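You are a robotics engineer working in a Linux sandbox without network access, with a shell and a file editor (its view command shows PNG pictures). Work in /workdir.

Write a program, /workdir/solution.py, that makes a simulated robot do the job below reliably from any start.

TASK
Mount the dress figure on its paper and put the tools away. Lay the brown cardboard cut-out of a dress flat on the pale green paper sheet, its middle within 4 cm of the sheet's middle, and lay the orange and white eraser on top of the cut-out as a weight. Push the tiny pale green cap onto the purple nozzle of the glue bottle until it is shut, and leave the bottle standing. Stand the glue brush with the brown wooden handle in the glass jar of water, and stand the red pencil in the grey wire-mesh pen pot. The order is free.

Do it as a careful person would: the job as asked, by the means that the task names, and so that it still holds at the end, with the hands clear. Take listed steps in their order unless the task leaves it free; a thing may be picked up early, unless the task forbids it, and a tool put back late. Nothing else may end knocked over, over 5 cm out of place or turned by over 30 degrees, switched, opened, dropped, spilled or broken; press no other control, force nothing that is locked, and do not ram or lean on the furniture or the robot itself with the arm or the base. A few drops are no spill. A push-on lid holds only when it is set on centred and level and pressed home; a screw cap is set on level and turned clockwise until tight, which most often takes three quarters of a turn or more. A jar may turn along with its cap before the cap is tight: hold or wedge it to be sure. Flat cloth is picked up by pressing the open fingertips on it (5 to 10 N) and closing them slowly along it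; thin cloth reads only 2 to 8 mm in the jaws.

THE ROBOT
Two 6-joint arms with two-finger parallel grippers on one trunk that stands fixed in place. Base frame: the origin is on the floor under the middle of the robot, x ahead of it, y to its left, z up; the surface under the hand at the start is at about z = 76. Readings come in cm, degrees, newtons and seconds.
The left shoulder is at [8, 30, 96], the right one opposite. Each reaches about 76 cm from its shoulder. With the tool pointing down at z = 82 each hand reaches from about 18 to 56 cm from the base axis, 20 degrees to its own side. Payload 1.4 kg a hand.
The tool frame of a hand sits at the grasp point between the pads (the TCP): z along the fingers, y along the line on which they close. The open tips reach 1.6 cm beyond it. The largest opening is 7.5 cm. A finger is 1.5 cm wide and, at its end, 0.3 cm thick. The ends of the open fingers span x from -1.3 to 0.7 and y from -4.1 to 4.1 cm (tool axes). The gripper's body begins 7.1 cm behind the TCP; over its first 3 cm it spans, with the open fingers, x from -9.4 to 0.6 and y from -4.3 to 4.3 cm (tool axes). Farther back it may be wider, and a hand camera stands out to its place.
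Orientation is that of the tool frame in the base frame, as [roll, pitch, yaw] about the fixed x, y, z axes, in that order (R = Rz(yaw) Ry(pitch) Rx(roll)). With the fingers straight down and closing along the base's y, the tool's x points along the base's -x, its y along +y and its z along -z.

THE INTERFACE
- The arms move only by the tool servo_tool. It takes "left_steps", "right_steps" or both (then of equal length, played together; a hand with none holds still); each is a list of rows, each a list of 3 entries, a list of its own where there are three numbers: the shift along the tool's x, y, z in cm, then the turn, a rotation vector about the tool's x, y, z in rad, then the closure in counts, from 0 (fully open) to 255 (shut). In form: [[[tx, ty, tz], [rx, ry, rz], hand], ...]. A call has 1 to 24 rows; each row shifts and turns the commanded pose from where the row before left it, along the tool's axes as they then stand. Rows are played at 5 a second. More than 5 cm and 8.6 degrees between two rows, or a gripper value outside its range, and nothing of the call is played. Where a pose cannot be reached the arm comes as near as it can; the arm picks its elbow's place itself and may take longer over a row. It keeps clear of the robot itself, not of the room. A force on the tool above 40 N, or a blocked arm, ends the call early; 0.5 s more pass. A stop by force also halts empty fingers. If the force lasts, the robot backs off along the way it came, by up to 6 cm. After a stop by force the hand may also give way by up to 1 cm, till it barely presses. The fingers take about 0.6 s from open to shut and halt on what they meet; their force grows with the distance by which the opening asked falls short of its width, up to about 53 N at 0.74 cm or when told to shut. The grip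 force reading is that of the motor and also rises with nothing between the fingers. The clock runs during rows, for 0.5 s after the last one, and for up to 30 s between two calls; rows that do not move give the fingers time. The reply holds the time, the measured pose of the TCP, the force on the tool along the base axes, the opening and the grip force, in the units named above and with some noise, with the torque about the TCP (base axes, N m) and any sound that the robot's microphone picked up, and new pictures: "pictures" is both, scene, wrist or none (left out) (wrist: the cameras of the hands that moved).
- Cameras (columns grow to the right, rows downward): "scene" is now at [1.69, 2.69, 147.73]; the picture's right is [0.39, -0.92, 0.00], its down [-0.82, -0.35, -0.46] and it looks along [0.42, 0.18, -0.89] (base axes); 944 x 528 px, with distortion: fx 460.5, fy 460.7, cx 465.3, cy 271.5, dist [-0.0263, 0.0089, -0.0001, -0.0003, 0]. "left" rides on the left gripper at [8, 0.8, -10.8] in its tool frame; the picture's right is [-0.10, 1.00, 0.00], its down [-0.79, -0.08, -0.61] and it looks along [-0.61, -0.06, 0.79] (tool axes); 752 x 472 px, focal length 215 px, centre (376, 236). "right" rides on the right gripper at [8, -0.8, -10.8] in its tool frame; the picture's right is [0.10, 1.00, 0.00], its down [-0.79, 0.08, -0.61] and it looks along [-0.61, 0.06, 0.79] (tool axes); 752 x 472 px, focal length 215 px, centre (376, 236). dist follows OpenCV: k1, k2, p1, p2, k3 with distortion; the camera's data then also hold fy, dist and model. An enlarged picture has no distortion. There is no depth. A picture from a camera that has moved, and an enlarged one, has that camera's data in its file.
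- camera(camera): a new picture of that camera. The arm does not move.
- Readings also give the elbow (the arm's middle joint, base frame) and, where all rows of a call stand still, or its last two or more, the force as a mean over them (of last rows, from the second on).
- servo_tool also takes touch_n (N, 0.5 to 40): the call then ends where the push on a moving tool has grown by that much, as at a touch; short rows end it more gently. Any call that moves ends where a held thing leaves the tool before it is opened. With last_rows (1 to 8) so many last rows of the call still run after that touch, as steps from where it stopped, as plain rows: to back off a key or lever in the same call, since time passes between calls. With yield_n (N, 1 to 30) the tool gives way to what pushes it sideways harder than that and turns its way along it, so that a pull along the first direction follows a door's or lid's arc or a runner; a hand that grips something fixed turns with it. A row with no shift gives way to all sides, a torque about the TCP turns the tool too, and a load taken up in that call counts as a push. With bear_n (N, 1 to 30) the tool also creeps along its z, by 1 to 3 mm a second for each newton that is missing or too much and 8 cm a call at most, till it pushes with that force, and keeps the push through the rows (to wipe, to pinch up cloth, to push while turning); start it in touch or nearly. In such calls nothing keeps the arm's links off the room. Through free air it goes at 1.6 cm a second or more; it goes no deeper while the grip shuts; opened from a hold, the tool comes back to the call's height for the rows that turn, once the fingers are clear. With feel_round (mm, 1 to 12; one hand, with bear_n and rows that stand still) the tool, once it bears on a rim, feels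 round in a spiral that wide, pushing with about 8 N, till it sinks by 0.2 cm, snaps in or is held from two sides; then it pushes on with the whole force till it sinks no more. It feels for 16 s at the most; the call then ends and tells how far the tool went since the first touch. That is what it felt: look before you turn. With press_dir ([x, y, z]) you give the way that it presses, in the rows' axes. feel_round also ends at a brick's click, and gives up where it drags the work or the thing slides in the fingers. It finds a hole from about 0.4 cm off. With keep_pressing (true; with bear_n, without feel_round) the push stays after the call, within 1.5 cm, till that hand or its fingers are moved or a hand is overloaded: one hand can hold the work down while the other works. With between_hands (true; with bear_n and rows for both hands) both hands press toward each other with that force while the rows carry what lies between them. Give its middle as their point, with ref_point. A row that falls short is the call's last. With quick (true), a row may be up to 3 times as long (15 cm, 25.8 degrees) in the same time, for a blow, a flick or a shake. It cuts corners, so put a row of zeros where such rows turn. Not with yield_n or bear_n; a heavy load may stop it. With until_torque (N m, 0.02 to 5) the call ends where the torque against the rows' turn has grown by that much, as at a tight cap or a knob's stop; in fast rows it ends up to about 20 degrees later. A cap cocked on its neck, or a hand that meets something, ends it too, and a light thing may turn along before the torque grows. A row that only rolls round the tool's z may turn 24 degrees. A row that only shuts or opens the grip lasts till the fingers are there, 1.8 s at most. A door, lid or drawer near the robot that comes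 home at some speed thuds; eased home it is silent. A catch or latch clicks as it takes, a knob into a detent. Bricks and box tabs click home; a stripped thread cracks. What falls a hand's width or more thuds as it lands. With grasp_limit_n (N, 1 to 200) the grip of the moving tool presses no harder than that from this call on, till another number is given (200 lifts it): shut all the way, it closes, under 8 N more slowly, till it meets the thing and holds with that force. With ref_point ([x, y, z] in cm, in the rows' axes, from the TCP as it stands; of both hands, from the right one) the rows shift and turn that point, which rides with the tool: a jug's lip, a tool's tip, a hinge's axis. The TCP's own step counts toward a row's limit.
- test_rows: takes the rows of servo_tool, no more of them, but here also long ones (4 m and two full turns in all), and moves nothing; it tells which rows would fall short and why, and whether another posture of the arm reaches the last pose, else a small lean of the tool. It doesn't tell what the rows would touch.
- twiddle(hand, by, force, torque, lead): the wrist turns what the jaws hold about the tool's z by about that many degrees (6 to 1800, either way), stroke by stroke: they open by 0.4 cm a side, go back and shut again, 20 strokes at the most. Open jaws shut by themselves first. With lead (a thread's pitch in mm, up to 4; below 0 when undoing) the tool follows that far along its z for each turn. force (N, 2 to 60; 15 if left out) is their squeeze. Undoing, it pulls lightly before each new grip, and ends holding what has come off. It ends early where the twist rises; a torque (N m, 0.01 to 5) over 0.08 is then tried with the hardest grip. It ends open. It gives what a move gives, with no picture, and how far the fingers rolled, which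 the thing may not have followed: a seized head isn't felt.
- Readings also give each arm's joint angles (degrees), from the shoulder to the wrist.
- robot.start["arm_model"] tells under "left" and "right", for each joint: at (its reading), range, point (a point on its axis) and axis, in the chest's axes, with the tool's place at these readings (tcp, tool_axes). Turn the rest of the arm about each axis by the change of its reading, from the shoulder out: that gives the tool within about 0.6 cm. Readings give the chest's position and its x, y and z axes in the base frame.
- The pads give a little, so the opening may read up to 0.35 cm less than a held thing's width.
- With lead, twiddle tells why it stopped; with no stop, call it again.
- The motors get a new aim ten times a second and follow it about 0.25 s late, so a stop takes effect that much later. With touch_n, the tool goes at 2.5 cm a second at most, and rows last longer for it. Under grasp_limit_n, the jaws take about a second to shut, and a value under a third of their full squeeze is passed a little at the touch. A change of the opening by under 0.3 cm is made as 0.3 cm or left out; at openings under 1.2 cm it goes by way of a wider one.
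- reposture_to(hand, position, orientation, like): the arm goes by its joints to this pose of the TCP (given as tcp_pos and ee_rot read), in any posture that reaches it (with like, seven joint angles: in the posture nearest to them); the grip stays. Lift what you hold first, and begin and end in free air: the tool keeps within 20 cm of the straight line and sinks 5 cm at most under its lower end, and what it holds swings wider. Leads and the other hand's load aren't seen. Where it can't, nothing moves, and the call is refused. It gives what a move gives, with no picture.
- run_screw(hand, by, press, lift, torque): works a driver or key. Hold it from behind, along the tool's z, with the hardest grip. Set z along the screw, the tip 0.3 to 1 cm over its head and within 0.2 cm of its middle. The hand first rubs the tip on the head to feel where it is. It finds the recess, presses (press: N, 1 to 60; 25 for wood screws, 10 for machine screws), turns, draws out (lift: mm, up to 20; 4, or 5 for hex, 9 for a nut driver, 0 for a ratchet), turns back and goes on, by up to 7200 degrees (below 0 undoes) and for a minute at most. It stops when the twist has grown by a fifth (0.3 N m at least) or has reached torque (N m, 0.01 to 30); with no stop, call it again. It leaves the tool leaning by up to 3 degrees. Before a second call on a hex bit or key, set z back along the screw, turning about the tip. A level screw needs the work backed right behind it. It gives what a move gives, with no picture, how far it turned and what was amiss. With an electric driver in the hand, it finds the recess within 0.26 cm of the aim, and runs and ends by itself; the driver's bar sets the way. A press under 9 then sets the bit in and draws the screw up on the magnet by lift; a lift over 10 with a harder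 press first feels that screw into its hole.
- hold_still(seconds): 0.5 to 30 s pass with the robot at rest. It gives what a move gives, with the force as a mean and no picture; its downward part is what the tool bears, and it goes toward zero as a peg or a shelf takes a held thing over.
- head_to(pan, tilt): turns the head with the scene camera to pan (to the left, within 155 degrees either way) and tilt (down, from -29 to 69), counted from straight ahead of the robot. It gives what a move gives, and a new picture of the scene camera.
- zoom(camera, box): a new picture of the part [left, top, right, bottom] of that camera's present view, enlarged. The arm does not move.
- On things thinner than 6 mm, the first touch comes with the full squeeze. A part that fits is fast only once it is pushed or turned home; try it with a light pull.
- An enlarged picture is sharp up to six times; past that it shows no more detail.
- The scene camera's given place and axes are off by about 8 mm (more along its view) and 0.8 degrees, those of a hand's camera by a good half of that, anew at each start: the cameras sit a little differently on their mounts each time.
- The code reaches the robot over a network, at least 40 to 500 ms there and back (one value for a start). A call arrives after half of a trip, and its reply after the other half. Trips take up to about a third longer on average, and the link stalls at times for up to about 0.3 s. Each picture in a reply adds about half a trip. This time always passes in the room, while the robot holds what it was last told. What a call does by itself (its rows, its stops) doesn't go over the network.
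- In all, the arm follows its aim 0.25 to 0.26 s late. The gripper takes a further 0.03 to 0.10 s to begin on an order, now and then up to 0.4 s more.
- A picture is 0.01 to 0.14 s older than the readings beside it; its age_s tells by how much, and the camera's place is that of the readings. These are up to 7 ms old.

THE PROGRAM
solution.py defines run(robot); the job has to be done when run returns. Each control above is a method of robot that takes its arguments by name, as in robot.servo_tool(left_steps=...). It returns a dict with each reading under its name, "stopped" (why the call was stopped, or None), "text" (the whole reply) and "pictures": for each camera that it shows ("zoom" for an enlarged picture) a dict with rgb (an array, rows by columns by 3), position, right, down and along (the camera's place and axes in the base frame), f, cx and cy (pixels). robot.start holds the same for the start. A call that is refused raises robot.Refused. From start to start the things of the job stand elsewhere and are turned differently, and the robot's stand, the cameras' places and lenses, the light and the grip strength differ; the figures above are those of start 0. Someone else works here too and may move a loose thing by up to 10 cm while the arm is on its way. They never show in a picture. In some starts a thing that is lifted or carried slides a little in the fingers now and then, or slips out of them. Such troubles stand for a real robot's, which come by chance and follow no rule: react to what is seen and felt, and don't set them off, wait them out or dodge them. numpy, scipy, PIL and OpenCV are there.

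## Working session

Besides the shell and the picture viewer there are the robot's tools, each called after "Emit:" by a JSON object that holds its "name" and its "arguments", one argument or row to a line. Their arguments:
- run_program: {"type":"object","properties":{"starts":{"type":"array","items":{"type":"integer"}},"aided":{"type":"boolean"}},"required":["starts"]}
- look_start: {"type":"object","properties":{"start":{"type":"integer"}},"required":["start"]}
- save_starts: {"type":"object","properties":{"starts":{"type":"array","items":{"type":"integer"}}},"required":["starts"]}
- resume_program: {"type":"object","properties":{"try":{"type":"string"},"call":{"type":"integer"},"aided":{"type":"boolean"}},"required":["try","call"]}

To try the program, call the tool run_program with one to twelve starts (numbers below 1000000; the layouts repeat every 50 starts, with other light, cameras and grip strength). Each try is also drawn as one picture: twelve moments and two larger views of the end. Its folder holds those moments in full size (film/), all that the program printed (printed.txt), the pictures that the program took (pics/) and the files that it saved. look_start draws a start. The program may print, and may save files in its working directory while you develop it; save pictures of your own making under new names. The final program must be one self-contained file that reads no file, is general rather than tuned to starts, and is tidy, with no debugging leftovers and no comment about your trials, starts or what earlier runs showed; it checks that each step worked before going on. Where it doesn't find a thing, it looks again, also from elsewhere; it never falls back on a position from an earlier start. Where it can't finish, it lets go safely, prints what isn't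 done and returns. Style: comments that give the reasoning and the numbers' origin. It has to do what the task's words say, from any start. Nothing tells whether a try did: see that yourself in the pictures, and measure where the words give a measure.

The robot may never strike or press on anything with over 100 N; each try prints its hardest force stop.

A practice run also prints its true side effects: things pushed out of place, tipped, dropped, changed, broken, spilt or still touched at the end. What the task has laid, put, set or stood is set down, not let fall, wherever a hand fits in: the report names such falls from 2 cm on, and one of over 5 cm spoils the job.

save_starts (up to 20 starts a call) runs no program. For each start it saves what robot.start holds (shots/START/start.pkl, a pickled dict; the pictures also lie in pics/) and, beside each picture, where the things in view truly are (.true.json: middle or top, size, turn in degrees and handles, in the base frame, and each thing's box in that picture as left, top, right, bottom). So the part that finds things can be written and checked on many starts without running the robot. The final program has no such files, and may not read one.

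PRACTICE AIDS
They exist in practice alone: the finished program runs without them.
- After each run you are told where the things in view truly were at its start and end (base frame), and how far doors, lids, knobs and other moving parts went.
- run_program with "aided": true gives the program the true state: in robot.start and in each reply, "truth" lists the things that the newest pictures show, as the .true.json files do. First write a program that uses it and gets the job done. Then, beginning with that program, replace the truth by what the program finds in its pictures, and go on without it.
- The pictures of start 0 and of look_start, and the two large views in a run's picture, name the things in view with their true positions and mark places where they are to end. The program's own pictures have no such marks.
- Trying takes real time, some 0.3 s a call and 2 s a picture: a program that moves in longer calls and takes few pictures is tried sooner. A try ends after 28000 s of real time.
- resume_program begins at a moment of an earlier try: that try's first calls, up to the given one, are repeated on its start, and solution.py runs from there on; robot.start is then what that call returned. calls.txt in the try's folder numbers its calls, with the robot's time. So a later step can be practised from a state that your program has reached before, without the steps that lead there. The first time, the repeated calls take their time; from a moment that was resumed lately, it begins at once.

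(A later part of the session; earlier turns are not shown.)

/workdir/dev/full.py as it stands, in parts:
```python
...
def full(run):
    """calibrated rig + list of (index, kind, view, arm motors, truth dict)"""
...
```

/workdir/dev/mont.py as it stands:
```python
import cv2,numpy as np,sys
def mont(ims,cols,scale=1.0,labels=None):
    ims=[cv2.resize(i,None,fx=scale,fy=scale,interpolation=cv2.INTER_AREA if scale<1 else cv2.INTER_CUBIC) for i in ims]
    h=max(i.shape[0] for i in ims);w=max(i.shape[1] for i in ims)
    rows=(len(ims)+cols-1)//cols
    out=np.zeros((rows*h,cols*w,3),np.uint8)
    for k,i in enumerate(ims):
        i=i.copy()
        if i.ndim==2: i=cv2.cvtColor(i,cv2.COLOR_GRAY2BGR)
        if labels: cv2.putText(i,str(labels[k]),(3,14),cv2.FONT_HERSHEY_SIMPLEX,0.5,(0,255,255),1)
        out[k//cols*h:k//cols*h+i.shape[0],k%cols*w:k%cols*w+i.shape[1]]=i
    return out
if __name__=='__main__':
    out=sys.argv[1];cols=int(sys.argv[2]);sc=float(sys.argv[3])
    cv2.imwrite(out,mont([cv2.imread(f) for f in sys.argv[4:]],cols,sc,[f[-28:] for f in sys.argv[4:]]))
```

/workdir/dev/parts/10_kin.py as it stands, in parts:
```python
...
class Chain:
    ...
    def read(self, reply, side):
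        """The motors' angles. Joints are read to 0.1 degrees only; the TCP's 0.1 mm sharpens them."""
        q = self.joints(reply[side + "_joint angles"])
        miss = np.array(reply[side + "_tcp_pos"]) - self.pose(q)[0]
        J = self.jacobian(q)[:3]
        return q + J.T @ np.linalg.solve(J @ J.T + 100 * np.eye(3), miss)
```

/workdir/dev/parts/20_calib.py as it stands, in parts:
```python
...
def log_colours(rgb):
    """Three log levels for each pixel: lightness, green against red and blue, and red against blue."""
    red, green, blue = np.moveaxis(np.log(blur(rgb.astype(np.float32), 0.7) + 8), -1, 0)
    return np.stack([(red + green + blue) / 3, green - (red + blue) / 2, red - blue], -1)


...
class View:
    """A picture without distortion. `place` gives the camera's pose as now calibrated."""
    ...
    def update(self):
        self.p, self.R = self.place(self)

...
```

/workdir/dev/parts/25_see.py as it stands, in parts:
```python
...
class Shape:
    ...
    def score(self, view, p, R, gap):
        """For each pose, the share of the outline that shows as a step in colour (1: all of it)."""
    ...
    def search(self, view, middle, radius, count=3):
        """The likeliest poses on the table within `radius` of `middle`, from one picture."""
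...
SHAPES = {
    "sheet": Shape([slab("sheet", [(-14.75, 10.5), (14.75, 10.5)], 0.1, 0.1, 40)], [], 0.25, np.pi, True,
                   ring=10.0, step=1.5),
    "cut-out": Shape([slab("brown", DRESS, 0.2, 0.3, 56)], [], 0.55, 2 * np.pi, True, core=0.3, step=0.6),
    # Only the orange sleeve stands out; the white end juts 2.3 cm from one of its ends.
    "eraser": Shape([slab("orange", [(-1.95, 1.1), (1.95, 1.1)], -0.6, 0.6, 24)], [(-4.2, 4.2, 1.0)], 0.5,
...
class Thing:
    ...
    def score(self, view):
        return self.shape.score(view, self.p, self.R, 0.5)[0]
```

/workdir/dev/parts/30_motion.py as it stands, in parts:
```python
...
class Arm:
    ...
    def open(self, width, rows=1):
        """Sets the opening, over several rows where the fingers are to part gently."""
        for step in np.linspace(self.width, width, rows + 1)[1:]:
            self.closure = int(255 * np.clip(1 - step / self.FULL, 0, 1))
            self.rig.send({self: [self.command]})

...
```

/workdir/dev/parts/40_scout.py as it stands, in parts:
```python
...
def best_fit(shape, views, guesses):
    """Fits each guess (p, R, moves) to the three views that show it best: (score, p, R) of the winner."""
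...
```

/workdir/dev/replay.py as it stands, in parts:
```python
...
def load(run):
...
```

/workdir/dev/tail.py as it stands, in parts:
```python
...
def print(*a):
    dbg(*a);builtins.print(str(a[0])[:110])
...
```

```bash
cd /workdir; cat dev/parts/30_motion.py dev/parts/35_plan.py
```

```text
# ---------------------------------------------------------------- moving the arms

class Arm:
    """One arm. `motors` are its readings; `q` and `pose` are corrected by the calibration.

    Each joint acts as a spring toward its command, against dry friction. So a command is put
    ahead by the joint's play in the direction of travel, and further ahead to make a force.
    """

    PLAY = rad([0.2, 0.65, 0.4, 0.3, 0.35, 0.3])            # measured by reversing each joint
    STIFFNESS = np.array([8e3, 8e3, 8e3, 1e3, 1e3, 1e3])    # N cm per radian, measured by pressing on the table
    FULL = 7.5                                              # the largest opening

    def __init__(self, rig, side):
        start = rig.robot.start
        self.rig, self.side = rig, side
        self.nominal = Chain(start, side)                           # as the robot reckons
        self.chain, self.offset = Chain(start, side), np.zeros(6)   # as calibrated
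        self.motors = self.command = self.nominal.read(start, side)
        p, R = self.nominal.pose(self.motors)
        eye, axes = camera_pose(start["pictures"][side])
        self.mount = R.T @ (eye - p), R.T @ axes
        self.closure = 0

    @property
    def q(self):
        return self.motors + self.offset

    @property
    def pose(self):
        return self.chain.pose(self.q)

    @property
    def width(self):
        return self.rig.reply[self.side + "_width"]

    def commands(self, path, pace):
        """One command for each row along the joint waypoints, eased in and out.

        At pace 1 a row is 4 cm or 7 degrees (the limits are 5 cm and 8.6 degrees).
        """
        path = np.vstack([self.motors, np.reshape(path, (-1, 6)) - self.offset])
        dense = np.vstack([path[:1]] + [np.linspace(a, b, 13)[1:] for a, b in zip(path, path[1:])])
        p, R = self.chain.pose(dense)
        turns = np.maximum(norm(rotvec(inverse(R[:-1]) @ R[1:])), np.abs(np.diff(dense, axis=0)).max(1))
        length = np.r_[0, np.cumsum(np.maximum(norm(np.diff(p, axis=0)) / 4, turns / rad(7)) / pace + 1e-9)]
        shares = np.r_[0.45, np.ones(int(length[-1] + 0.2)), 0.6, 0.25]
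        marks = np.r_[0, np.cumsum(shares)] / shares.sum() * length[-1]
        aims = np.column_stack([np.interp(marks, length, joint) for joint in dense.T])
        commands, lead = [], self.command - self.motors
        for before, aim in zip(aims, aims[1:]):
            pull = np.clip(np.abs(aim - before) / rad(0.05), 0, 1)
            lead = lead + pull * (self.PLAY * np.sign(aim - before) - lead)
            commands.append(aim + lead)
        return commands

    def rows(self, commands):
        """The rows that lead through the commands; a step too long for one row is split."""
        chain = [self.command]
        for command in commands:
            (a, b), (A, B) = self.chain.pose(np.array([chain[-1], command]))
            count = 1 + int(max(norm(b - a) / 4.8, norm(rotvec(A.T @ B)) / rad(8.3)))
            chain += list(np.linspace(chain[-1], command, count + 1)[1:])
        p, R = self.chain.pose(np.array(chain))
        shifts, turns = apply(inverse(R[:-1]), np.diff(p, axis=0)), rotvec(inverse(R[:-1]) @ R[1:])
        return [[shift.tolist(), turned.tolist(), self.closure] for shift, turned in zip(shifts, turns)]

    def anchor(self):
        """Gives the command as a whole pose: rows are relative, and each stop sets it anew, by a little."""
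        p, R = self.nominal.pose(self.command)
        self.rig.call(self.rig.robot.reposture_to, hand=self.side, position=p.tolist(),
                      orientation=Rotation.from_matrix(R).as_euler("xyz", degrees=True).tolist())

    def travel(self, space, q, pace=1.0):
        self.rig.send({self: self.commands(space.route(self.q, q), pace)}, rest=1)

    def slide(self, goal, R=None, pace=0.4):
        """Moves the TCP in a straight line, at the attitude R or else the present one."""
        p, now = self.pose
        path = self.chain.solve(np.linspace(p, goal, 2 + int(norm(goal - p) / 1.5))[1:], now if R is None else R)
        if not np.isfinite(path).all():
            raise Trouble("the arm cannot reach along its way")
        self.rig.send({self: self.commands(path, pace)})

    def settle(self, goal, within=0.1):
        """Trims what friction leaves of the TCP's error, with the elbow and the light wrist joints."""
        for _ in range(4):
            miss = goal - self.pose[0]
            if norm(miss * [1, 1, 0.6]) < within:
                break
            J = self.chain.jacobian(self.q)[:3] * [0, 0, np.abs(miss[2]) > within, 1, 1, 0]
            self.rig.send({self: self.commands(self.q + J.T @ np.linalg.solve(J @ J.T + 9 * np.eye(3), miss), 0.3)})

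    def lead(self, force):
        """How far each joint's command must be ahead for the tool to push with a force."""
        return force @ self.chain.jacobian(self.q)[:3] / self.STIFFNESS

    def bear(self, force):
        """Makes the hand, where it is, bear down with this force."""
        self.rig.send({self: list(np.linspace(self.command, self.motors + self.lead(-force * UP), 5)[1:])})

    def touch_down(self, goal, R, beyond=1.6):
        """Lowers to `goal` and on by up to `beyond` till the hand meets something, and bears on that with 4 N.

        A step is what 2 N bend the arm by, but no less than friction leaves; lagging by one is a touch.
        """
        step = np.clip(self.chain.jacobian(self.q)[2] @ self.lead(2 * UP), 0.3, 0.4)
        for depth in np.arange(step, beyond + step / 2, step):
            self.slide(goal - depth * UP, R, 0.12)
            if self.pose[0][2] > goal[2] - depth + 0.9 * step:
                return self.bear(4)

    def push(self, q, force):
        """Presses straight down with `force` from the posture q, then lets up."""
        try:
            self.rig.send({self: list(np.linspace(self.command, q - self.offset + self.lead(-force * UP), 9)[1:])}, rest=2)
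        finally:
            self.bear(0)

    def open(self, width, rows=1):
        """Sets the opening, over several rows where the fingers are to part gently."""
        for step in np.linspace(self.width, width, rows + 1)[1:]:
            self.closure = int(255 * np.clip(1 - step / self.FULL, 0, 1))
            self.rig.send({self: [self.command]})

    def shut(self, squeeze):
        self.closure = 255
        self.rig.send({self: [self.command]}, rest=3, grasp_limit_n=squeeze)


class Rig:
    """The robot with its calibration: plays commands and takes pictures."""

    def __init__(self, robot):
        self.robot, self.reply, self.heard = robot, robot.start, []
        self.arms = [Arm(self, "left"), Arm(self, "right")]
        self.calibration = Calibration(self.arms)

    def note(self, reply):
        self.reply = reply
        self.heard.append(reply.get("heard") or "")
        for arm in self.arms:
            arm.motors = arm.nominal.read(reply, arm.side)

    def call(self, move, **arguments):
        """Makes a move and notes its readings; a move that is refused or cut short is trouble."""
        try:
            self.note(move(**arguments))
        except self.robot.Refused as refusal:
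            raise Trouble(refusal) from None
        if self.reply["stopped"] or "out of reach" in self.reply["text"]:
            for arm in self.arms:       # the robot has put its commands back to where the arms are
                arm.command = arm.motors
            raise Trouble(self.reply["stopped"] or "a pose was out of reach")

    def send(self, commands, rest=0, **options):
        """Plays each arm's commands, all arms together, then `rest` still rows."""
        rows = {arm: arm.rows(own) for arm, own in commands.items()}
        count = max(map(len, rows.values())) + rest
        for arm, own in rows.items():
            own += [[[0, 0, 0], [0, 0, 0], arm.closure]] * (count - len(own))
        for part in np.array_split(np.arange(count), -(-count // 24)):
            steps = {arm.side + "_steps": own[part[0]:part[-1] + 1] for arm, own in rows.items()}
            self.call(self.robot.servo_tool, **steps, **options)
        for arm, own in commands.items():
            arm.command = own[-1]

    def view(self, picture, arm=None, white=None):
        if arm:
            return View(picture, lambda view: self.calibration.hand_camera_pose(arm, view.motors + view.sag), arm, white)
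        given = camera_pose(picture)
        return View(picture, lambda view: self.calibration.scene_pose(given), white=white)

    def look(self, arm=None):
        """A picture from an arm's hand, or else from the head."""
        camera = arm.side if arm else "scene"
        return self.view(self.robot.camera(camera=camera)["pictures"][camera], arm)

    def zoom(self, view, point, radius):
        """An enlargement that shows `radius` round a point; the camera must not have moved since `view`."""
        half = np.clip(view.f[0] * radius / norm(point - view.p), view.size[1] / 12, view.size[1] / 2)
        half = half * view.size / view.size[1]
        middle = np.clip(view.project(point), half, view.size - half)
        reply = self.robot.zoom(camera=view.arm.side if view.arm else "scene",
                                box=np.rint(np.r_[middle - half, middle + half]).astype(int).tolist())
        return self.view(reply["pictures"]["zoom"], view.arm, view.white)


# ---------------------------------------------------------------- the steps

HOVER = 4.5                             # the hand looks from this far above a grasp
YAWS = rad(np.arange(0, 360, 10))


def held_at(tool, thing):
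    """The thing's pose in the frame of the tool: a hold."""
    return Poses(apply(inverse(tool.R), thing.p - tool.p), inverse(tool.R) @ thing.R, tool.cost)


def tool_at(place, hold):
    """The tool's pose when the thing, held so, is at a place."""
    R = place.R @ inverse(hold.R)
    return Poses(place.p - apply(R, hold.p), R, place.cost + hold.cost)


class Grip:
    """How a thing is pinched off the table.

    The jaws come down at `opening`, shut with `squeeze` newtons and must then read between `widths`.
    The pads pass through the thing `height` above the table, at one of the `stations` (x along the
    thing, cost), with the tips `lowest` above the table; at 0 they feel for it.
    Tilts are about the line of closing, positive with the camera underneath, and cost 1 at `ease`.
    Rolls lift one finger above the other. Angles are in degrees.
    """

    TILTS = (-20, -10, 0, 10, 20, 30, 40, 48)       # beyond these the hand's body meets the table

    def __init__(self, opening, widths, squeeze, stations, height, lowest, ease, yaws=(0, 180), tilts=TILTS, rolls=(0,)):
        self.opening, self.widths, self.squeeze, self.touches = opening, widths, squeeze, lowest == 0
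        k, yaw, tilt, roll = grid(range(len(stations)), rad(yaws), rad(tilts), rad(rolls))
        x, cost = np.array(stations, float)[k.astype(int)].T
        R = turn(2, yaw) @ turn(0, roll) @ turn(1, -tilt) @ DOWN
        # The flat tip, 1.6 cm beyond the TCP, is 1.4 cm wide: a tilt puts its corner lower.
        tip = lowest + 0.68 * np.abs(R[:, 2, 0]) + 1.5 * np.abs(R[:, 2, 1])
        p = np.outer(x, [1, 0, 0]) + height * UP + R[..., 2] * ((tip - height) / R[:, 2, 2] - 1.6)[:, None]
        self.tools = Poses(p, R, cost + (tilt / rad(ease)) ** 2 + (roll / rad(10)) ** 2)


GRIPS = {
    # Across the waist, whose notch centres the figure, and too lightly to buckle the card.
    SHAPES["cut-out"]: Grip(5.6, (1.9, 4.2), 12, [(2.95, 0)], 0.15, 0, 20),
    SHAPES["eraser"]: Grip(5.0, (0.7, 2.7), 15, [(0, 0)], 0.7, 0.2, 30, rolls=(-10, 0, 10)),
    # The tips stay above the rim, which goes down to the bottle's collar.
    SHAPES["cap"]: Grip(3.6, (0.6, 1.7), 30, [(0, 0)], 1.3, 0.8, 12, range(0, 360, 10), (-10, 0, 10, 20, 30)),
    # So far toward an end that the fingers stay above the vessel's rim.
    SHAPES["pencil"]: Grip(3.2, (0.25, 1.3), 40, [(x * s, cost) for x, cost in ((3.5, 0.3), (5, 0), (6.5, 0.5))
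                                                  for s in (-1, 1)], 0.4, 0, 60),
    SHAPES["brush"]: Grip(3.2, (0.25, 1.4), 40, [(-3.5, 0.3), (-5, 0), (-6.5, 0.5)], 0.6, 0, 60),
}


def best_pose(space, tools, rise):
    """The tool poses' costs with the arm's strain added, there and `rise` above."""
    low, high = (space.chain.solve(tools.p + up * UP, tools.R) for up in (0, rise))
    cost = np.where(np.minimum(space.slack(low), space.slack(high)) > 2, tools.cost, np.inf)
    usable = np.isfinite(cost)
    cost[usable] += space.strain(low[usable]) + 0.5 * space.strain(high[usable])
    return cost


class Step:
    """Carrying a thing to a place on, or in, its target."""

    rise = 4.0                          # the thing comes down to its place from this far above

    def __init__(self, thing, target, things):
        self.thing, self.target = thing, target
        self.others = [other for other in things if other is not thing]

    @property
    def grip(self):
        return GRIPS[self.thing.shape]

    def holds(self):
        shape = self.thing.shape
        return held_at(self.grip.tools, Poses(shape.level * UP, shape.rest))

    def ready(self):
        return self.thing.p is not None and self.target.p is not None

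    def done(self):
        return self.ready() and self.met()

    def release_space(self, arm):
        return Space(arm, self.others, self.grip.opening - 1.5)

    def grasp_costs(self, arm, shift=0.0):
        """What it costs the arm to take each hold, were the thing shifted so far."""
        tools = tool_at(Poses(self.thing.p + shift, self.thing.R), self.holds())
        return best_pose(Space(arm, self.others, self.grip.opening), tools, HOVER)

    def release(self, arm, hold):
        """The best pose of the tool for setting the thing down; the nearer to straight down the better."""
        tools = tool_at(self.places(), Poses(hold.p, hold.R))
        tools.cost += (1 + tools.R[:, 2, 2]) ** 2
        tools.cost = best_pose(self.release_space(arm), tools, self.rise)
        return tools[tools.cost.argmin()]

    def plan(self, arms):
        """The cheapest way to do the step with one hold: (cost, arm, hold)."""
        holds, best = self.holds(), (np.inf, None, None)
        for arm in arms:
            costs = self.grasp_costs(arm)
            for k in np.argsort(costs):
                if costs[k] >= best[0] - 0.1:
                    break
                cost = costs[k] + self.release(arm, holds[k]).cost
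                if cost < best[0]:
                    best = cost, arm, holds[k]
        return best

    def set_down(self, arm, tool):
        """Lowers till the thing is borne, and eases off so that parting fingers drag no paper along."""
        arm.slide(tool.p + 0.8 * UP, tool.R, 0.3)
        arm.touch_down(tool.p, tool.R)
        arm.slide(arm.pose[0] + 0.15 * UP, tool.R, 0.1)

    def way_out(self, tool):
        return 4 * UP


class MountFigure(Step):
    text = "lay the cut-out on the sheet"

    def places(self):
        """The sheet's middle, or up to 2.4 cm off it where the arm needs that."""
        yaw, off, way = grid(YAWS, [0, 1.2, 2.4], rad([-45, 0, 45]))
        return Poses(self.target.p + off[:, None] * heading(way) + 0.05 * UP, turn(2, yaw), (off / 1.5) ** 2)

    def met(self):
        """The task allows 4 cm; the rest is left for the error of measuring."""
        return norm(self.thing.p - self.target.p) < 3.5


class WeighDown(Step):
    text = "lay the eraser on the cut-out"

    def __init__(self, thing, mounting, things):
        super().__init__(thing, mounting.thing, things)
        self.mounting = mounting

    def ready(self):
        return super().ready() and self.mounting.done()

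    def places(self):
        """On the skirt, the figure's broadest part, and best along the figure."""
        yaw, x = grid(YAWS, [-0.9, -2.0, 0.2])
        p = self.target.p + np.outer(x, self.target.R[:, 0]) + 0.9 * UP
        return Poses(p, turn(2, yaw) @ self.target.R, 0.7 * np.sin(yaw) ** 2 + 0.5 * np.abs(x + 0.9))

    def met(self):
        """The sleeve's middle is 1.2 cm from the eraser's own; the card must bear both."""
        x, y, _ = (self.thing.p - self.target.p) @ self.target.R
        return abs(y) < np.interp(x, *np.transpose(DRESS), 0, 0) - 0.8


class CapBottle(Step):
    text = "push the cap onto the bottle"
    rise = 3.5
    SEAT, TIP = 10.9, 12.8              # the heights of the shut cap's rim and of the nozzle's tip

    def release_space(self, arm):
        """The fingers are meant to come right up to the nozzle."""
        space = super().release_space(arm)
        space.cylinders = [c for c in space.cylinders if norm(c[0] - self.target.at(self.SEAT)) > 2]
        return space

    def places(self):
        return Poses(np.tile(self.target.at(self.SEAT), (len(YAWS), 1)), turn(2, YAWS) @ UPRIGHT)

    def set_down(self, arm, tool):
        """Threads the cap over the tip, then pushes along the bottle's axis till it snaps."""
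        tip = self.TIP - self.SEAT
        arm.slide(tool.p + (tip + 0.7) * UP, tool.R, 0.2)
        arm.settle(tool.p + (tip + 0.7) * UP)
        arm.rig.heard.clear()
        arm.slide(tool.p + (tip - 1.1) * UP, tool.R, 0.08)
        if arm.pose[0][2] > tool.p[2] + tip - 0.4:
            raise Trouble("the cap has met the nozzle's tip")
        arm.slide(tool.p - 0.2 * UP, tool.R, 0.08)
        for force in (20, 26, 32):      # push fits take up to 30 N
            arm.push(arm.chain.solve(tool.p, tool.R), force)
            if any("snap" in sound for sound in arm.rig.heard):
                self.thing.fast = True
                return
            # Let go for a moment, a cocked cap settles level on the nozzle.
            arm.open(2.4)
            arm.shut(self.grip.squeeze)
        raise Trouble("the cap did not snap shut")

    def done(self):
        return self.thing.fast and self.target.p is not None


class StandIn(Step):
    """Stands a stick in a vessel, its +x end down (the brush's bristles)."""

    def __init__(self, thing, target, things):
        super().__init__(thing, target, things)
        self.text = f"stand the {thing.name} in the {target.name}"
        self.depth = target.shape.bulk[0][1]
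        self.rise = self.depth + 2.0

    def places(self):
        """The lower end just above the bottom; a lean keeps the shaft and that end equally far from the wall."""
        flips = np.arange(0, 6, self.thing.shape.symmetry)
        yaw, lean, side, flip = grid(YAWS, rad([-18, 0, 10, 18]), rad([-15, 0, 15]), flips)
        down = turn(2, yaw) @ turn(0, side) @ turn(1, np.pi / 2 - lean)
        axis = down[..., 0]
        foot = self.target.p + 1.0 * UP - axis * [1, 1, 0] / axis[:, 2:] * (self.depth - 1) / 2
        slant = np.arccos(-axis[:, 2])
        return Poses(foot - self.thing.shape.bulk[0][1] * axis, down @ turn(2, flip), ((slant - rad(15)) / rad(15)) ** 2)

    def set_down(self, arm, tool):
        super().set_down(arm, tool)
        self.thing.vessel = self.target

    def way_out(self, tool):
        return UP - 4 * tool.R[:, 2]

    def met(self):
        return abs(self.thing.R[2, 0]) > 0.7 and norm((self.thing.p - self.target.p)[:2]) < 5


class SetAside(Step):
    """Puts a step's thing on bare table, best where and how that step is easy with a new hold."""

    def __init__(self, step, arms, room):
        super().__init__(step.thing, None, step.others)
        shape, holds = step.thing.shape, step.holds()
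        x, y, yaw = grid(np.arange(26, 55, 4), np.arange(-40, 41, 4), YAWS[::3])
        p = np.column_stack([x, y, np.full(len(x), TABLE + shape.level)])
        width = np.min([room(p + s * shape.reach * heading(yaw)) for s in np.linspace(-1, 1, 5)], 0)
        spots = Poses(p, turn(2, yaw) @ shape.rest)[width >= min(4.0, np.sort(width)[-50])]
        onward = np.full(len(spots.p), 20.0)
        for arm in arms if step.target.p is not None else []:
            later = np.array([step.release(arm, holds[k]).cost for k in range(len(holds.p))])
            for k in np.argsort(later + holds.cost)[:4]:
                cost = best_pose(Space(arm, self.others, self.grip.opening), tool_at(spots, holds[k]), HOVER)
                onward = np.minimum(onward, cost + later[k])
        spots.cost = onward
        self.spots = spots[np.argsort(onward)[:400]]

    def places(self):
        return self.spots


def plan_drag(step, arms, room):
    """The best way to draw a flat thing 9 cm along under the shut fingertips: (cost, arm, hold, shift).

    The tips may press from any side, so they reach farther than a pinch, which must lie across the thing.
    """
    thing, best = step.thing, (np.inf, None, None, None)
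    yaw, tilt, spin, x = grid(YAWS, rad([20, 35, 45, 52, 60, 65]), rad(np.arange(-120, 121, 15)), [-1.3, 0, 1.3])
    R = turn(2, yaw) @ turn(1, np.pi - tilt) @ turn(2, spin)
    corner = np.column_stack([-np.tanh(10 * R[:, 2, :2]) * [0.68, 0.3], np.full(len(R), 1.6)])
    tops = thing.p + thing.shape.cores[0] + np.outer(x, thing.R[:, 0])
    presses = Poses(tops - apply(R, corner), R, (tilt / rad(60)) ** 2 + 0.3 * np.abs(x))
    for arm in arms:
        space = Space(arm, step.others, 0.0)
        start = best_pose(space, presses, HOVER)
        tools = Poses(presses.p, R, start)[np.argsort(start)[:80]]
        for angle in rad(np.arange(-80, 81, 20)):
            way = turn(2, angle) @ unit((arm.chain.base - thing.p) * [1, 1, 0])
            clear = room(thing.p + np.outer(thing.shape.reach + np.arange(4, 11), way)).min()
            onward = min(step.grasp_costs(other, 9 * way).min() for other in arms)
            cost = tools.cost + angle**2 + 6 * ramp(clear, 4, 0) + min(onward, 8) / 2
            cost += sum(best_pose(space, Poses(tools.p + far * way, tools.R), HOVER) / 3 for far in (3, 6, 9))
            if cost.min() < best[0]:
                best = cost.min(), arm, held_at(tools[cost.argmin()], thing), 9 * way
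    return best
```

```bash
cd /workdir; cat dev/parts/40_scout.py dev/parts/50_job.py
```

```text
# ---------------------------------------------------------------- keeping track of the things

def best_fit(shape, views, guesses):
    """Fits each guess (p, R, moves) to the three views that show it best: (score, p, R) of the winner."""
    fits = [(0.0, None, None)]
    for p, R, moves in guesses:
        clear = sorted(views, key=lambda view: -shape.score(view, p, R, shape.step)[0])[:3]
        p, R = shape.refine(clear, p, R, moves, [shape.step])
        fits.append((np.mean([shape.score(view, p, R, shape.step) for view in clear]), p, R, clear, moves))
    score, p, R, *rest = max(fits, key=lambda fit: fit[0])
    return (score, *shape.refine(rest[0], p, R, rest[1], [shape.step / 2, shape.step / 4])) if rest else fits[0]


def leanings(stick, views):
    """Guesses for a stick in its vessel: one end on the bottom, the shaft against the rim."""
    shape, (_, depth, radius) = stick.shape, stick.vessel.shape.bulk[0]
    yaw, back, side = grid(YAWS, [0.5, 1.5, radius - 0.8], [-1.5, 0, 1.5])
    foot = apply(turn(2, yaw), np.column_stack([-back, side, np.full(len(yaw), 0.5)]))
    down = unit(foot - (radius - 0.8) * heading(yaw) - depth * UP)
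    across = unit(np.cross(UP, down))
    p, R = stick.vessel.p + foot - shape.bulk[0][1] * down, np.stack([down, across, np.cross(down, across)], -1)
    scores = sum(shape.score(view, p, R, shape.step) for view in views)
    return [(p[k], R[k], np.diag([0.3, 0.3, 0, 0.03, 0.03, 0])[[0, 1, 3, 4]]) for k in np.argsort(-scores)[:2]]


class Scout:
    """Looks for the things, and looks again before and after they are handled."""

    # Postures of the right arm, in degrees; the left one mirrors them. Those of the sweep show
    # the table from many sides and turn each joint widely, which the calibration needs.
    RAISED, PARKED = rad([0, 24, 78, 76, 0, 0]), rad([-75, 18, 81, 81, 0, 0])
    SWEEP = rad([[35, 5, 100, 62, 40, 30], [-15, 8, 108, 80, -35, 50], [32, -5, 112, 64, 20, -85],
                 [5, 25, 85, 25, -30, -40], [-5, 50, 30, 80, 5, -70]])
    AREA = np.array([40.0, 0.0]), 62.0      # a circle round all that the arms reach
    MOVED = 13.0                            # a loose thing may be moved by 10 cm

    def __init__(self, rig, things):
        self.rig, self.things = rig, things
        self.scene, self.sweeps = None, 0

    def posture(self, arm, q):
        return q * ([-1, 1, 1, 1, -1, -1] if arm.side == "left" else 1) + arm.offset

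    def park(self):
        """Swings the empty arms out to their sides, clear of each other and of the head's view."""
        for arm in self.rig.arms:
            q = self.posture(arm, self.PARKED)
            if np.abs(arm.q - q).max() > rad(5):
                arm.travel(Space(arm, self.things, arm.width), q)

    def sweep(self):
        """Pictures from both hands, taken from farther out each time; it ends with the arms parked."""
        rig, views = self.rig, []

        def go(q):
            rig.send({arm: arm.commands(self.posture(arm, q), 1.0) for arm in rig.arms}, rest=1)

        outward = rad([-12, 0, 0, 0, 0, 0]) * (self.sweeps % 3)
        self.sweeps += 1
        go(self.RAISED)
        for q in self.SWEEP:
            go(q + outward)
            views += [rig.look(arm) for arm in rig.arms]
        go(self.PARKED)
        return views

    def calibrate(self):
        """Fits arms and cameras to each other, and returns the pictures that it took for that."""
        rig, views = self.rig, []
        for _ in range(3):
            views += self.sweep()
            picture = rig.robot.head_to(pan=0, tilt=58)["pictures"]["scene"]
            scene = rig.view(picture)
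            rig.calibration.set_reference(scene, camera_pose(picture))
            rig.calibration.fit(views)
            if min(rig.calibration.support(arm) for arm in rig.arms) >= 30:     # twice the unknowns of an arm
                self.scene = scene
                return views
        raise Trouble("the cameras' pictures do not agree")

    def review(self):
        """Brings all poses up to date: by the head where that will do, else with the hands' cameras too."""
        views = []
        if self.scene is None:
            views = self.calibrate()
        else:
            self.park()
            self.scene = self.rig.look()
        for thing in self.things:
            if thing.p is not None and thing.score(self.scene) < thing.shown - 0.12 and not self.refind(thing, self.scene):
                thing.p = None
        for _ in range(2):
            lost = [thing for thing in self.things if thing.p is None and not thing.fast]
            if lost:
                views = [self.scene] + (views or self.sweep())
                for thing in lost:
                    any(self.spot(thing, views, self.guesses(thing, sources, *self.AREA))
                        for sources in (views[:1], views[1:]))
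                views = []
        for thing in self.things:
            if thing.p is not None:
                thing.shown = thing.score(self.scene)

    def guesses(self, thing, views, middle, radius):
        """Likely poses from the views, but for those that another thing stands on."""
        taken = [other for other in self.things if other is not thing and other.p is not None
                 and other.shape.rest is thing.shape.rest is UPRIGHT]
        found = [(p, R, thing.shape.slides) for view in views for p, R in thing.shape.search(view, middle, radius)
                 if all(norm(p - other.p) > 0.8 * (thing.shape.reach + other.shape.reach) for other in taken)]
        return found + (leanings(thing, views) if thing.vessel and thing.vessel.p is not None else [])

    def spot(self, thing, views, guesses):
        """Takes over the best guess if it is a clear sighting; less will do where the thing is expected."""
        score, p, R = best_fit(thing.shape, views, guesses)
        expected = p is not None and (thing.p is not None and norm(p - thing.p) < 1.2
                                      or thing.vessel and abs(R[2, 0]) > 0.7)
        if score < thing.shape.sure * (0.65 if expected else 1.0):
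            return False
        thing.p, thing.R = p, R
        return True

    def refind(self, thing, view):
        """Looks for a thing at and round its last place; tells if it is seen."""
        known = [] if thing.vessel else [(thing.p, thing.R, thing.shape.slides)]
        return self.spot(thing, [view], known + self.guesses(thing, [view], thing.p, self.MOVED))

    def past(self, arm, view):
        """A picture of the head's without the part that the arm covers now."""
        centres, radii = Space(arm, [], arm.width).spheres(arm.q)
        return view.veiled(centres, radii + 1.0)

    def aside(self, arm):
        """The arm's posture turned outward by 35 degrees, which bares to the head what is under the hand."""
        return arm.q + rad([35 if arm.side == "left" else -35, -8, 0, 0, 0, 0])

    def refind_past(self, thing, arm):
        view = self.past(arm, self.rig.look())
        found = self.refind(thing, view)
        thing.shown = np.inf
        return found

    def measure(self, thing, arm):
        """With the hand above a thing: measures it anew, or at least makes sure that it has stayed.

        A hand's camera sees too little of the sheet, and takes shadows for glass or mesh.
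        """
        if thing.shape.edges[0].colour not in ("sheet", "grey"):
            view = self.rig.look(arm)
            if self.refind(thing, view):
                if thing.shape.reach < 3:
                    middle = thing.p + thing.shape.cores[0]
                    self.spot(thing, [self.rig.zoom(view, middle, 4)], [(thing.p, thing.R, thing.shape.slides)])
                return True
        before, now = (thing.score(self.past(arm, view)) for view in (self.scene, self.rig.look()))
        return before > 0.15 and now > 0.7 * before

    def room(self):
        """A function that tells how far points are from anything but bare table, in the head's last picture."""
        x, y = np.meshgrid(np.arange(0, 100, 0.5), np.arange(-80, 80, 0.5))
        bare = sample(self.scene.colour("bare"), self.scene.project(np.stack([x, y, 0 * x + TABLE], -1))) > 0.5
        distance = np.float32(0.5 * ndimage.distance_transform_edt(bare))
        return lambda points: sample(distance, 2 * (points[..., :2] + [0, 80]))


# ---------------------------------------------------------------- the job

class Job:
    """Does the steps one by one, looking after each, and tries again what is not done."""

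    TRIES = 7                           # for each step, counting the moves that only prepare it
    EASY = 4.5                          # a plan that costs more is near a limit or an obstacle

    def __init__(self, robot):
        named = {name: Thing(name) for name in SHAPES}
        self.things = things = list(named.values())
        self.rig = Rig(robot)
        self.scout = Scout(self.rig, things)
        mounting = MountFigure(named["cut-out"], named["sheet"], things)
        # The sticks come last, as they make the vessels taller.
        self.steps = [mounting, WeighDown(named["eraser"], mounting, things),
                      CapBottle(named["cap"], named["bottle"], things),
                      StandIn(named["pencil"], named["pot"], things), StandIn(named["brush"], named["jar"], things)]
        self.held = None                # (step, arm, hold) while a thing is in a hand

    def approach(self, thing, arm, hold, opening):
        """Brings the hand to 1.5 cm above its hold on a thing; returns the tool's pose for that hold."""
        planned = tool_at(thing.pose, hold)
        arm.open(opening)
        arm.travel(Space(arm, self.things, opening), arm.chain.solve(planned.p + HOVER * UP, planned.R))
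        if not self.scout.measure(thing, arm):
            raise Trouble(f"the {thing.name} is not to be seen from above")
        tool = tool_at(thing.pose, hold)
        if norm(tool.p - planned.p) > 1.5 or norm(rotvec(tool.R @ planned.R.T)) > rad(8):
            raise Trouble(f"the {thing.name} has been moved")
        arm.slide(tool.p + 1.5 * UP, tool.R)
        arm.settle(tool.p + 1.5 * UP)
        return tool

    def drag(self, thing, arm, hold, shift):
        """Bears on a thing with 3 N, and pulls with the 2 N that its friction then takes."""
        tool = self.approach(thing, arm, hold, 0.0)
        thing.shown = np.inf
        arm.touch_down(tool.p, tool.R, 1.2)
        path = arm.chain.solve(np.linspace(arm.pose[0], arm.pose[0] + shift, 13)[1:], tool.R)
        lead = arm.lead(2 * unit(shift) - 3 * UP)
        self.rig.send({arm: [command + lead for command in arm.commands(path, 0.15)]})
        thing.p = thing.p + shift
        arm.slide(arm.pose[0] + HOVER * UP, tool.R)

    def gripping(self, step, arm):
        return arm.closure == 255 and step.grip.widths[0] < arm.width < step.grip.widths[1]

    def pick(self, step, arm, hold):
        thing, grip = step.thing, step.grip
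        tool = self.approach(thing, arm, hold, grip.opening)
        thing.shown = np.inf
        if grip.touches:
            arm.touch_down(tool.p, tool.R)
        else:
            arm.slide(tool.p, tool.R, 0.15)
            arm.settle(tool.p)
        hold = held_at(Poses(*arm.pose), thing)
        hold.p[1] = 0                   # the jaws centre what they shut on
        arm.shut(grip.squeeze)
        if not self.gripping(step, arm):
            raise Trouble(f"the jaws did not close on the {thing.name}")
        self.held, thing.vessel = (step, arm, hold), None
        arm.slide(tool.p + HOVER * UP, tool.R)

    def bring(self, step):
        """Carries the held thing to above its place, and returns the tool's pose for setting it down."""
        (_, arm, hold), target, trusted = self.held, step.target, False
        for _ in range(4):
            tool = step.release(arm, hold)
            if not np.isfinite(tool.cost):
                raise Trouble(f"this hold does not take the {step.thing.name} to its place")
            space = Space(arm, step.others, arm.width, load_spheres(step.thing.shape, hold))
            arm.travel(space, arm.chain.solve(tool.p + step.rise * UP, tool.R), 0.7)
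            arm.settle(tool.p + step.rise * UP, 0.2)
            if not self.gripping(step, arm):
                raise Trouble(f"the {step.thing.name} has slipped out")
            if target is None:
                return tool
            before = target.p
            if not self.scout.measure(target, arm) and not trusted:
                # It has been moved or the arm hides it: swing outward, and let the head look.
                arm.travel(space, self.scout.aside(arm), 0.7)
                if not self.scout.refind_past(target, arm):
                    raise Trouble(f"the {target.name} is not where it was")
                trusted = True
            elif norm(target.p - before) < 1.2:
                return Poses(tool.p + target.p - before, tool.R)
        raise Trouble(f"the {target.name} does not stay in one place")

    def put(self, step):
        tool = self.bring(step)
        (_, arm, hold), thing = self.held, step.thing
        try:
            step.set_down(arm, tool)
        except Trouble:
            arm.slide(tool.p + step.rise * UP, tool.R, 0.2)     # straight back, out of the vessel or off the nozzle
            raise
        thing.p, thing.R = None if thing.fast else tool.p + tool.R @ hold.p, tool.R @ hold.R
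        self.held = None
        arm.open(step.grip.opening, 2)
        arm.slide(arm.pose[0] + step.way_out(tool), tool.R)

    def work(self, step):
        """Does a step, or where that is hard a move that makes it easier."""
        arms, room = self.rig.arms, self.scout.room()
        if step.thing.shape.flat and min(step.grasp_costs(arm).min() for arm in arms) > self.EASY:
            cost, *drag = plan_drag(step, arms, room)
            if cost < step.plan(arms)[0]:
                return self.drag(step.thing, *drag)
        cost, arm, hold = step.plan(arms)
        if cost > self.EASY:
            relay = SetAside(step, arms, room)
            other, *grasp = relay.plan(arms)
            if other < min(cost - 2, 20):
                step, (arm, hold) = relay, grasp
        if arm is None:
            raise Trouble(f"no arm can take the {step.thing.name} to its place")
        self.pick(step, arm, hold)
        self.put(step)

    def let_go(self):
        """After trouble: sets down what is still held, and lifts the open hands off the table."""
        if self.held:
            step, arm, _ = self.held
            if self.gripping(step, arm):
                try:
                    self.put(SetAside(step, self.rig.arms, self.scout.room()))
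                except Trouble:
                    p, R = arm.pose
                    if self.gripping(step, arm):
                        arm.touch_down(p, R, p[2] - TABLE)
            if self.held:
                self.held, step.thing.p = None, None
        for arm in self.rig.arms:
            p, R = arm.pose
            if arm.closure == 255:
                arm.open(min(arm.width + 2.5, arm.FULL), 2)
            if p[2] < TABLE + HOVER:
                arm.slide(p + 3 * UP, R)

    def do(self):
        tries, troubled = dict.fromkeys(self.steps, 0), False
        for _ in range(self.TRIES * len(self.steps)):
            try:
                if troubled:
                    troubled = False
                    self.let_go()
                self.scout.review()
                due = [step for step in self.steps if step.ready() and not step.done() and tries[step] < self.TRIES]
                if not due:
                    break
                tries[due[0]] += 1
                self.work(due[0])
            except Trouble as trouble:
                print(f"Looking again: {trouble}")
                troubled = True
        undone = [step.text for step in self.steps if not step.done()]
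        print("Not done: " + "; ".join(undone) if undone else "Done: all five steps are checked.")
```

```bash
cd /workdir; cat dev/rec.py dev/tail.py dev/full.py dev/events.py dev/calls.py dev/grasps.py dev/t_plan.py
```

```text
import pickle
class Rec:
    def __init__(s,r): s.r=r;s.start=r.start;s.log=[('start',{},r.start)];s.Refused=r.Refused
    def __getattr__(s,n):
        def f(**k):
            o=getattr(s.r,n)(**k);s.log.append((n,k,o));return o
        return f

import time,builtins,traceback
NAME={'sheet':'green paper sheet','cut-out':'cardboard dress cut-out','eraser':'eraser','pencil':'pencil','brush':'glue brush','cap':'glue bottle cap','bottle':'glue bottle','jar':'brush water jar','pot':'pen pot'}
_dbg=open('debug.txt','w');_rob=[]
def dbg(*a): builtins.print(len(_rob[0].log)-1,*a,file=_dbg,flush=True)
def print(*a):
    dbg(*a);builtins.print(str(a[0])[:110])
def _true(name):
    for n,k,x in _rob[0].log[::-1]:
        for t in x.get('truth',[]):
            if t['name']==NAME.get(name): return t['centre'],t.get('yaw'),t.get('tilt')
def _wrap(owner,name,after):
    f=getattr(owner,name) if owner else globals()[name]
    def g(*a,**k):
        r=f(*a,**k)
        try: after(r,*a)
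        except Exception as e: dbg('dbgerr',name,e)
        return r
    setattr(owner,name,g) if owner else globals().__setitem__(name,g)
_last=[0]
_wrap(None,'best_fit',lambda r,*a:_last.__setitem__(0,r))
_wrap(Scout,'spot',lambda r,s,t,v,g:dbg('   spot',t.name,'hand' if len(v)==1 and v[0].arm else len(v),len(g),round(float(_last[0][0]),2),r,_last[0][1],_true(t.name)))
_wrap(Scout,'measure',lambda r,s,t,arm:dbg('  measure',t.name,r))
_wrap(Step,'plan',lambda r,s,a:dbg(' plan',type(s).__name__,s.thing.name,round(float(r[0]),1),r[1] and r[1].side))
_wrap(None,'plan_drag',lambda r,s,*a:dbg(' drag',s.thing.name,round(float(r[0]),1),r[3]))
def _held(tag):
    def f(r,job,step,*a):
        _,arm,hold=job.held;p,R=arm.pose
        dbg(tag,step.thing.name,arm.side[0],f'tilt{np.degrees(np.arccos(-R[2,2])):.0f} w{arm.width}','bel',p+R@hold.p,'true',_true(step.thing.name),'tgt',step.target and (step.target.p,_true(step.target.name)))
    return f
_wrap(Job,'pick',_held('lifted'));_wrap(Job,'bring',_held('over'))
def run(robot):
    np.set_printoptions(suppress=True,precision=2,linewidth=200)
    robot=Rec(robot);_rob.append(robot)
    try: Job(robot).do()
    except Exception: builtins.print(traceback.format_exc()[-600:]);dbg(traceback.format_exc())
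    finally: pickle.dump(robot.log,open('log.pkl','wb'))
exec(open('/workdir/dev/t_plan.py').read().split("if __name__")[0])
from mont import mont
import os
def full(run):
    """calibrated rig + list of (index, kind, view, arm motors, truth dict)"""
    run=glob.glob(f'/workdir/runs/{run}*')[0];log=pickle.load(open(run+'/log.pkl','rb'))
    rig=Rig(Fake(log[0][2]));hand=[];out=[];cal=False
    for i,(n,k,r) in enumerate(log[1:],1):
        if 'left_tcp_pos' in r: rig.note(r)
        P=r.get('pictures',{});T={t['name']:t for t in r.get('truth',[])}
        for c,pic in P.items():
            cam=k['camera'] if c=='zoom' else c;arm={a.side:a for a in rig.arms}.get(cam)
            v=rig.view(pic,arm,out[-1][2].white if c=="zoom" else None)
            if not cal and arm: hand.append(v)
            if not cal and not arm:
                rig.calibration.set_reference(v,camera_pose(pic));rig.calibration.fit(hand);cal=True
            out.append((i,('z' if c=='zoom' else '')+cam,v,[a.motors for a in rig.arms],T))
    return rig,out,log
def overlay(v,shape,p,R,im=None,col=(0,255,255)):
    im=v.rgb[...,::-1].copy() if im is None else im
    if not shape.flat:
        side=unit(np.cross(v.p-p,R[:,0]));R=np.stack([R[:,0],side,np.cross(R[:,0],side)],-1)
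    for e in shape.edges:
        for q in v.project(p+e.points@R.T): cv2.circle(im,(int(q[0]*8),int(q[1]*8)),14,col,-1,cv2.LINE_AA,3)
    return im
def crop(im,c,h,size=300):
    M=np.array([[size/2/h,0,size/2-c[0]*size/2/h],[0,size/2/h,size/2-c[1]*size/2/h]]);return cv2.warpAffine(im,M,(size,size),flags=cv2.INTER_CUBIC)
import pickle,sys,numpy as np,glob
N={'green paper sheet':'sheet','cardboard dress cut-out':'cut','eraser':'eraser','pencil':'pencil','glue brush':'brush','glue bottle cap':'cap','glue bottle':'bottle','brush water jar':'jar','pen pot':'pot'}
def events(run):
    log=pickle.load(open(run+'/log.pkl','rb'));last={};print('==',run)
    for i,(n,k,r) in enumerate(log):
        if 'clock' not in r: continue
        tcp={s:np.array(r[s+'_tcp_pos']) for s in('left','right')}
        if r.get('stopped') or r.get('heard'): print(' ',i,r['clock'],(r.get('stopped') or '')[:70],r.get('heard'),*tcp.values())
        for t in r.get('truth',[]):
            if t['name'] not in N: continue
            c=np.array(t['centre']);nm=N[t['name']]
            if nm in last and np.linalg.norm(c-last[nm][0])>1.0:
                held=any(np.linalg.norm(c-p)<10 and r[s+'_gripper_force']>3 for s,p in tcp.items())
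                if not held and not last[nm][2]: print(' ',last[nm][1],'->',i,r['clock'],nm,last[nm][0],c,t.get('tilt'),'tcp',*tcp.values())
            last[nm]=c,i,any(np.linalg.norm(c-p)<10 and r[s+'_gripper_force']>3 for s,p in tcp.items())
for a in sys.argv[1:]:
    for run in sorted(glob.glob(f'/workdir/runs/{a}*')): events(run)
import pickle,sys,numpy as np,glob
run=glob.glob(f'/workdir/runs/{sys.argv[1]}*')[0];log=pickle.load(open(run+'/log.pkl','rb'));a,b=int(sys.argv[2]),int(sys.argv[3]);nm=sys.argv[4:] 
for i in range(a,min(b+1,len(log))):
    n,k,r=log[i]
    if 'clock' not in r: print(i,n);continue
    s='left' if 'left_steps' in k or k.get('camera')=='left' else 'right'
    t=[(x['centre'],x.get('yaw'),x.get('tilt')) for x in r.get('truth',[]) if any(m==x['name'][-len(m):] for m in nm)]
    print(i,n[:5],s[0],len(k.get(s+'_steps',[])),r['clock'],r[s+'_tcp_pos'],r[s+'_ee_rot'],'F',r[s+'_wrist_force'],'w',r[s+'_width'],r[s+'_gripper_force'],t,(r.get('stopped') or '')[:40],r.get('heard',''))
exec(open('/workdir/dev/replay.py').read())
N={'cardboard dress cut-out':'cut','eraser':'eraser','pencil':'pencil','glue brush':'brush','glue bottle cap':'cap'}
for run in sorted(sum([glob.glob(f'/workdir/runs/{a}*') for a in sys.argv[2:]],[])):
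    log=pickle.load(open(run+'/log.pkl','rb'))
    for i,(n,k,r) in enumerate(log):
        if 'grasp_limit_n' not in k: continue
        s='left' if 'left_steps' in k else 'right';p=np.array(r[s+'_tcp_pos']);pre=log[i-1][2]
        T={N[t['name']]:t for t in pre.get('truth',[]) if t['name'] in N}
        if not T: continue
        nm=min(T,key=lambda a:norm(np.array(T[a]['centre'])-p))
        if sys.argv[1] not in(nm,'all'): continue
        R=Rotation.from_euler('xyz',r[s+'_ee_rot'],degrees=True).as_matrix();T2={N.get(t['name']):t for t in r['truth']}
        out='?'
        for j in range(i+1,len(log)):
            k2,r2=log[j][1:]
            if 'left the tool' in (r2.get('stopped') or ''): out=f"LEFT +{j-i} z{r2[s+'_tcp_pos'][2]} dt{r2['clock']-r['clock']:.0f}";break
            if s+'_steps' in k2 and k2[s+'_steps'][0][2]<255: out=f'opened +{j-i}';break
        print(run[-12:],i,nm,s[0],f"tilt{np.degrees(np.arcsin(-R[2,0])):.0f} z{pre.get(s+'_tcp_pos',[0]*3)[2]}>{p[2]} Fz{pre.get(s+'_wrist_force',[0]*3)[2]} w{r[s+'_width']} g{r[s+'_gripper_force']}",'moved',(np.array(T2[nm]['centre'])-T[nm]['centre']) if nm in T2 else None,out)
exec(open('/workdir/dev/replay.py').read())
sys.path.insert(0,'/workdir/dev');from lay import truth
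NAME={'sheet':'green paper sheet','cut-out':'cardboard dress cut-out','eraser':'eraser','pencil':'pencil','brush':'glue brush','cap':'glue bottle cap','bottle':'glue bottle','jar':'brush water jar','pot':'pen pot'}
def world(s,W=None):
    T=truth(s)[0];W=W or {n:Thing(n) for n in NAME}
    for n in NAME:
        t=T.get(NAME[n]);w=W[n]
        if t is None: continue
        y=rad(t.get('yaw',0)+(90 if n=='cut-out' else 0));c=np.array(t['centre'],float)
        if n=='sheet':
            C=np.array(t['corners']);c=C.mean(0);e=max([C[1]-C[0],C[2]-C[1]],key=norm);y=np.arctan2(e[1],e[0])
        w.p=np.r_[(c+heading(np.array(y))*{'eraser':-1.15,'pencil':.4}.get(n,0))[:2],76+w.shape.level];w.R=turn(2,y)@w.shape.rest
    return W
if __name__=='__main__':
  for s in ([int(a) for a in sys.argv[1:]] or range(50)):
    job=Job(Fake(pickle.load(open(f'/workdir/shots/{s}/start.pkl','rb'))));W=world(s,{t.name:t for t in job.things});o=[];t0=time.time()
    def room():
        x,y=np.meshgrid(np.arange(0,100,.5),np.arange(-80,80,.5));P=np.stack([x,y,0*x+76],-1);bare=x>17
        for t in job.things:
            if t.p is None: continue
            L=np.abs((P-t.p)@(t.R@t.shape.rest.T));E=np.abs(np.vstack([e.points for e in t.shape.edges])@t.shape.rest.T).max(0)+1
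            bare&=~((L[...,0]<E[0])&(L[...,1]<E[1]))
        for q in truth(s)[1]: bare&=norm((P-q['centre'])[...,:2])>6
        d=np.float32(.5*ndimage.distance_transform_edt(bare));return lambda p:sample(d,2*(p[...,:2]+[0,80]))
    job.scout.room=room
    def drag(t,arm,hold,shift): o.append(f'DRAG {t.name} {shift[:2].round()}');t.p=t.p+shift
    def pick(step,arm,hold): job.held=step,arm,hold
    def put(step):
        _,arm,hold=job.held;tool=step.release(arm,hold);c=step.plan([arm])[0];t=step.thing
        if c>3 or isinstance(step,SetAside) or len(sys.argv)>1: o.append(f"{type(step).__name__[:5]} {t.name} {arm.side[0]} {c:.1f} t{np.degrees(np.arccos(-tool_at(t.pose,hold).R[2,2])):.0f}>{np.degrees(np.arccos(-tool.R[2,2])):.0f}")
        t.p,t.R=tool.p+tool.R@hold.p,tool.R@hold.R
        if isinstance(step,CapBottle): t.fast=True;t.p=None
    job.drag,job.pick,job.put=drag,pick,put
    for st in job.steps:
        for k in range(4):
            if not st.ready() or st.done(): break
            try: job.work(st)
            except Trouble as e: o.append(f'NONE {st.thing.name}');break
        if not st.done(): o.append('undone '+st.thing.name)
    if o: print(s,' | '.join(o),f'{time.time()-t0:.0f}s',flush=True)
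```

```bash
cd /workdir; cat dev/replay.py; cat > /tmp/t1.py <<'E'
exec(open('/workdir/dev/full.py').read())
L=pickle.load(open('/tmp/L.pkl','rb'))
def mk(d):
    v=View.__new__(View);v.__dict__.update(d);v.levels=log_colours(v.rgb);v.maps={};return v
for run,items in L.items():
    print(run)
    for i,kind,d,T in items:
        if 'scene' not in kind and 'z' not in kind: continue
        v=mk(d);t=T.get('glue bottle cap');b=T.get('glue bottle');o=[]
        if not t: continue
        for nm in ('cap','fallen cap'):
            sh=SHAPES[nm];t0=time.time();g=[(p,R,sh.slides) for p,R in sh.search(v,np.array([40,0.]) if 'z' not in kind else np.array(t['centre']),62 if 'z' not in kind else 3)]
            s,p,R=best_fit(sh,[v],g)
            if p is not None: o.append(f"{nm} {s:.2f} fine {sh.score(v,p,R,.12)[0]:.2f} {(p+1.1*R[:,0]).round(1)} yaw{np.degrees(np.arctan2(R[1,0],R[0,0])):.0f} {time.time()-t0:.1f}s")
        print(' ',i,kind,t['centre'],t.get('yaw'),t.get('tilt'),'|',' | '.join(o))
E
python3 /tmp/t1.py
```

```text
import glob,pickle,json,time,sys
for f in sorted(glob.glob('/workdir/dev/parts/*.py')): exec(compile(open(f).read(),f,'exec'))
np.set_printoptions(suppress=True,precision=2,linewidth=200)
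class Fake:
    def __init__(s,start): s.start=start
def load(run):
    log=pickle.load(open(f'/workdir/runs/{run}/log.pkl','rb'))
    rig=Rig(Fake(log[0][2]));hand=[];zooms=[];tiles=[];scene=None
    for n,k,r in log[1:]:
        if 'left_tcp_pos' in r: rig.note(r)
        P=r.get('pictures',{})
        for a in rig.arms:
            if a.side in P: hand.append(rig.view(P[a.side],a))
            if n=='zoom' and k['camera']==a.side: zooms.append(rig.view(P["zoom"],a))
        if 'scene' in P: scene=rig.view(P['scene']);given=camera_pose(P['scene'])
        if n=='zoom' and k['camera']=='scene': tiles.append(rig.view(P['zoom']))
    rig.calibration.set_reference(scene,given)
    return rig,scene,hand,zooms,tiles
016_start150
  261 zleft [46.9, 7.9, 76.6] 44.0 95 | cap 0.36 fine 0.28 [46.2  9.6 77.1] yaw0 0.0s | fallen cap 0.44 fine 0.19 [47.5 10.8 76.6] yaw25 0.0s
  268 zleft [46.9, 7.9, 76.6] 44.0 95 | cap 0.89 fine 0.59 [46.3  7.8 77.1] yaw0 0.0s | fallen cap 0.96 fine 0.95 [46.6  7.4 76.6] yaw-50 0.0s
  275 zleft [46.9, 7.9, 76.6] 44.0 95 | cap 0.79 fine 0.44 [46.1  7.7 77.1] yaw0 0.0s | fallen cap 0.96 fine 0.96 [46.5  7.3 76.6] yaw-49 0.0s
  282 zleft [46.9, 7.9, 76.6] 44.0 95 | cap 0.86 fine 0.48 [46.3  7.7 77.1] yaw0 0.0s | fallen cap 0.96 fine 0.95 [46.6  7.4 76.6] yaw-49 0.0s
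  289 zleft [46.9, 7.9, 76.6] 44.0 95 | cap 0.84 fine 0.53 [46.6  7.5 77.1] yaw0 0.0s | fallen cap 0.96 fine 0.95 [46.4  7.4 76.6] yaw-48 0.0s
016_start180
016_start153
```

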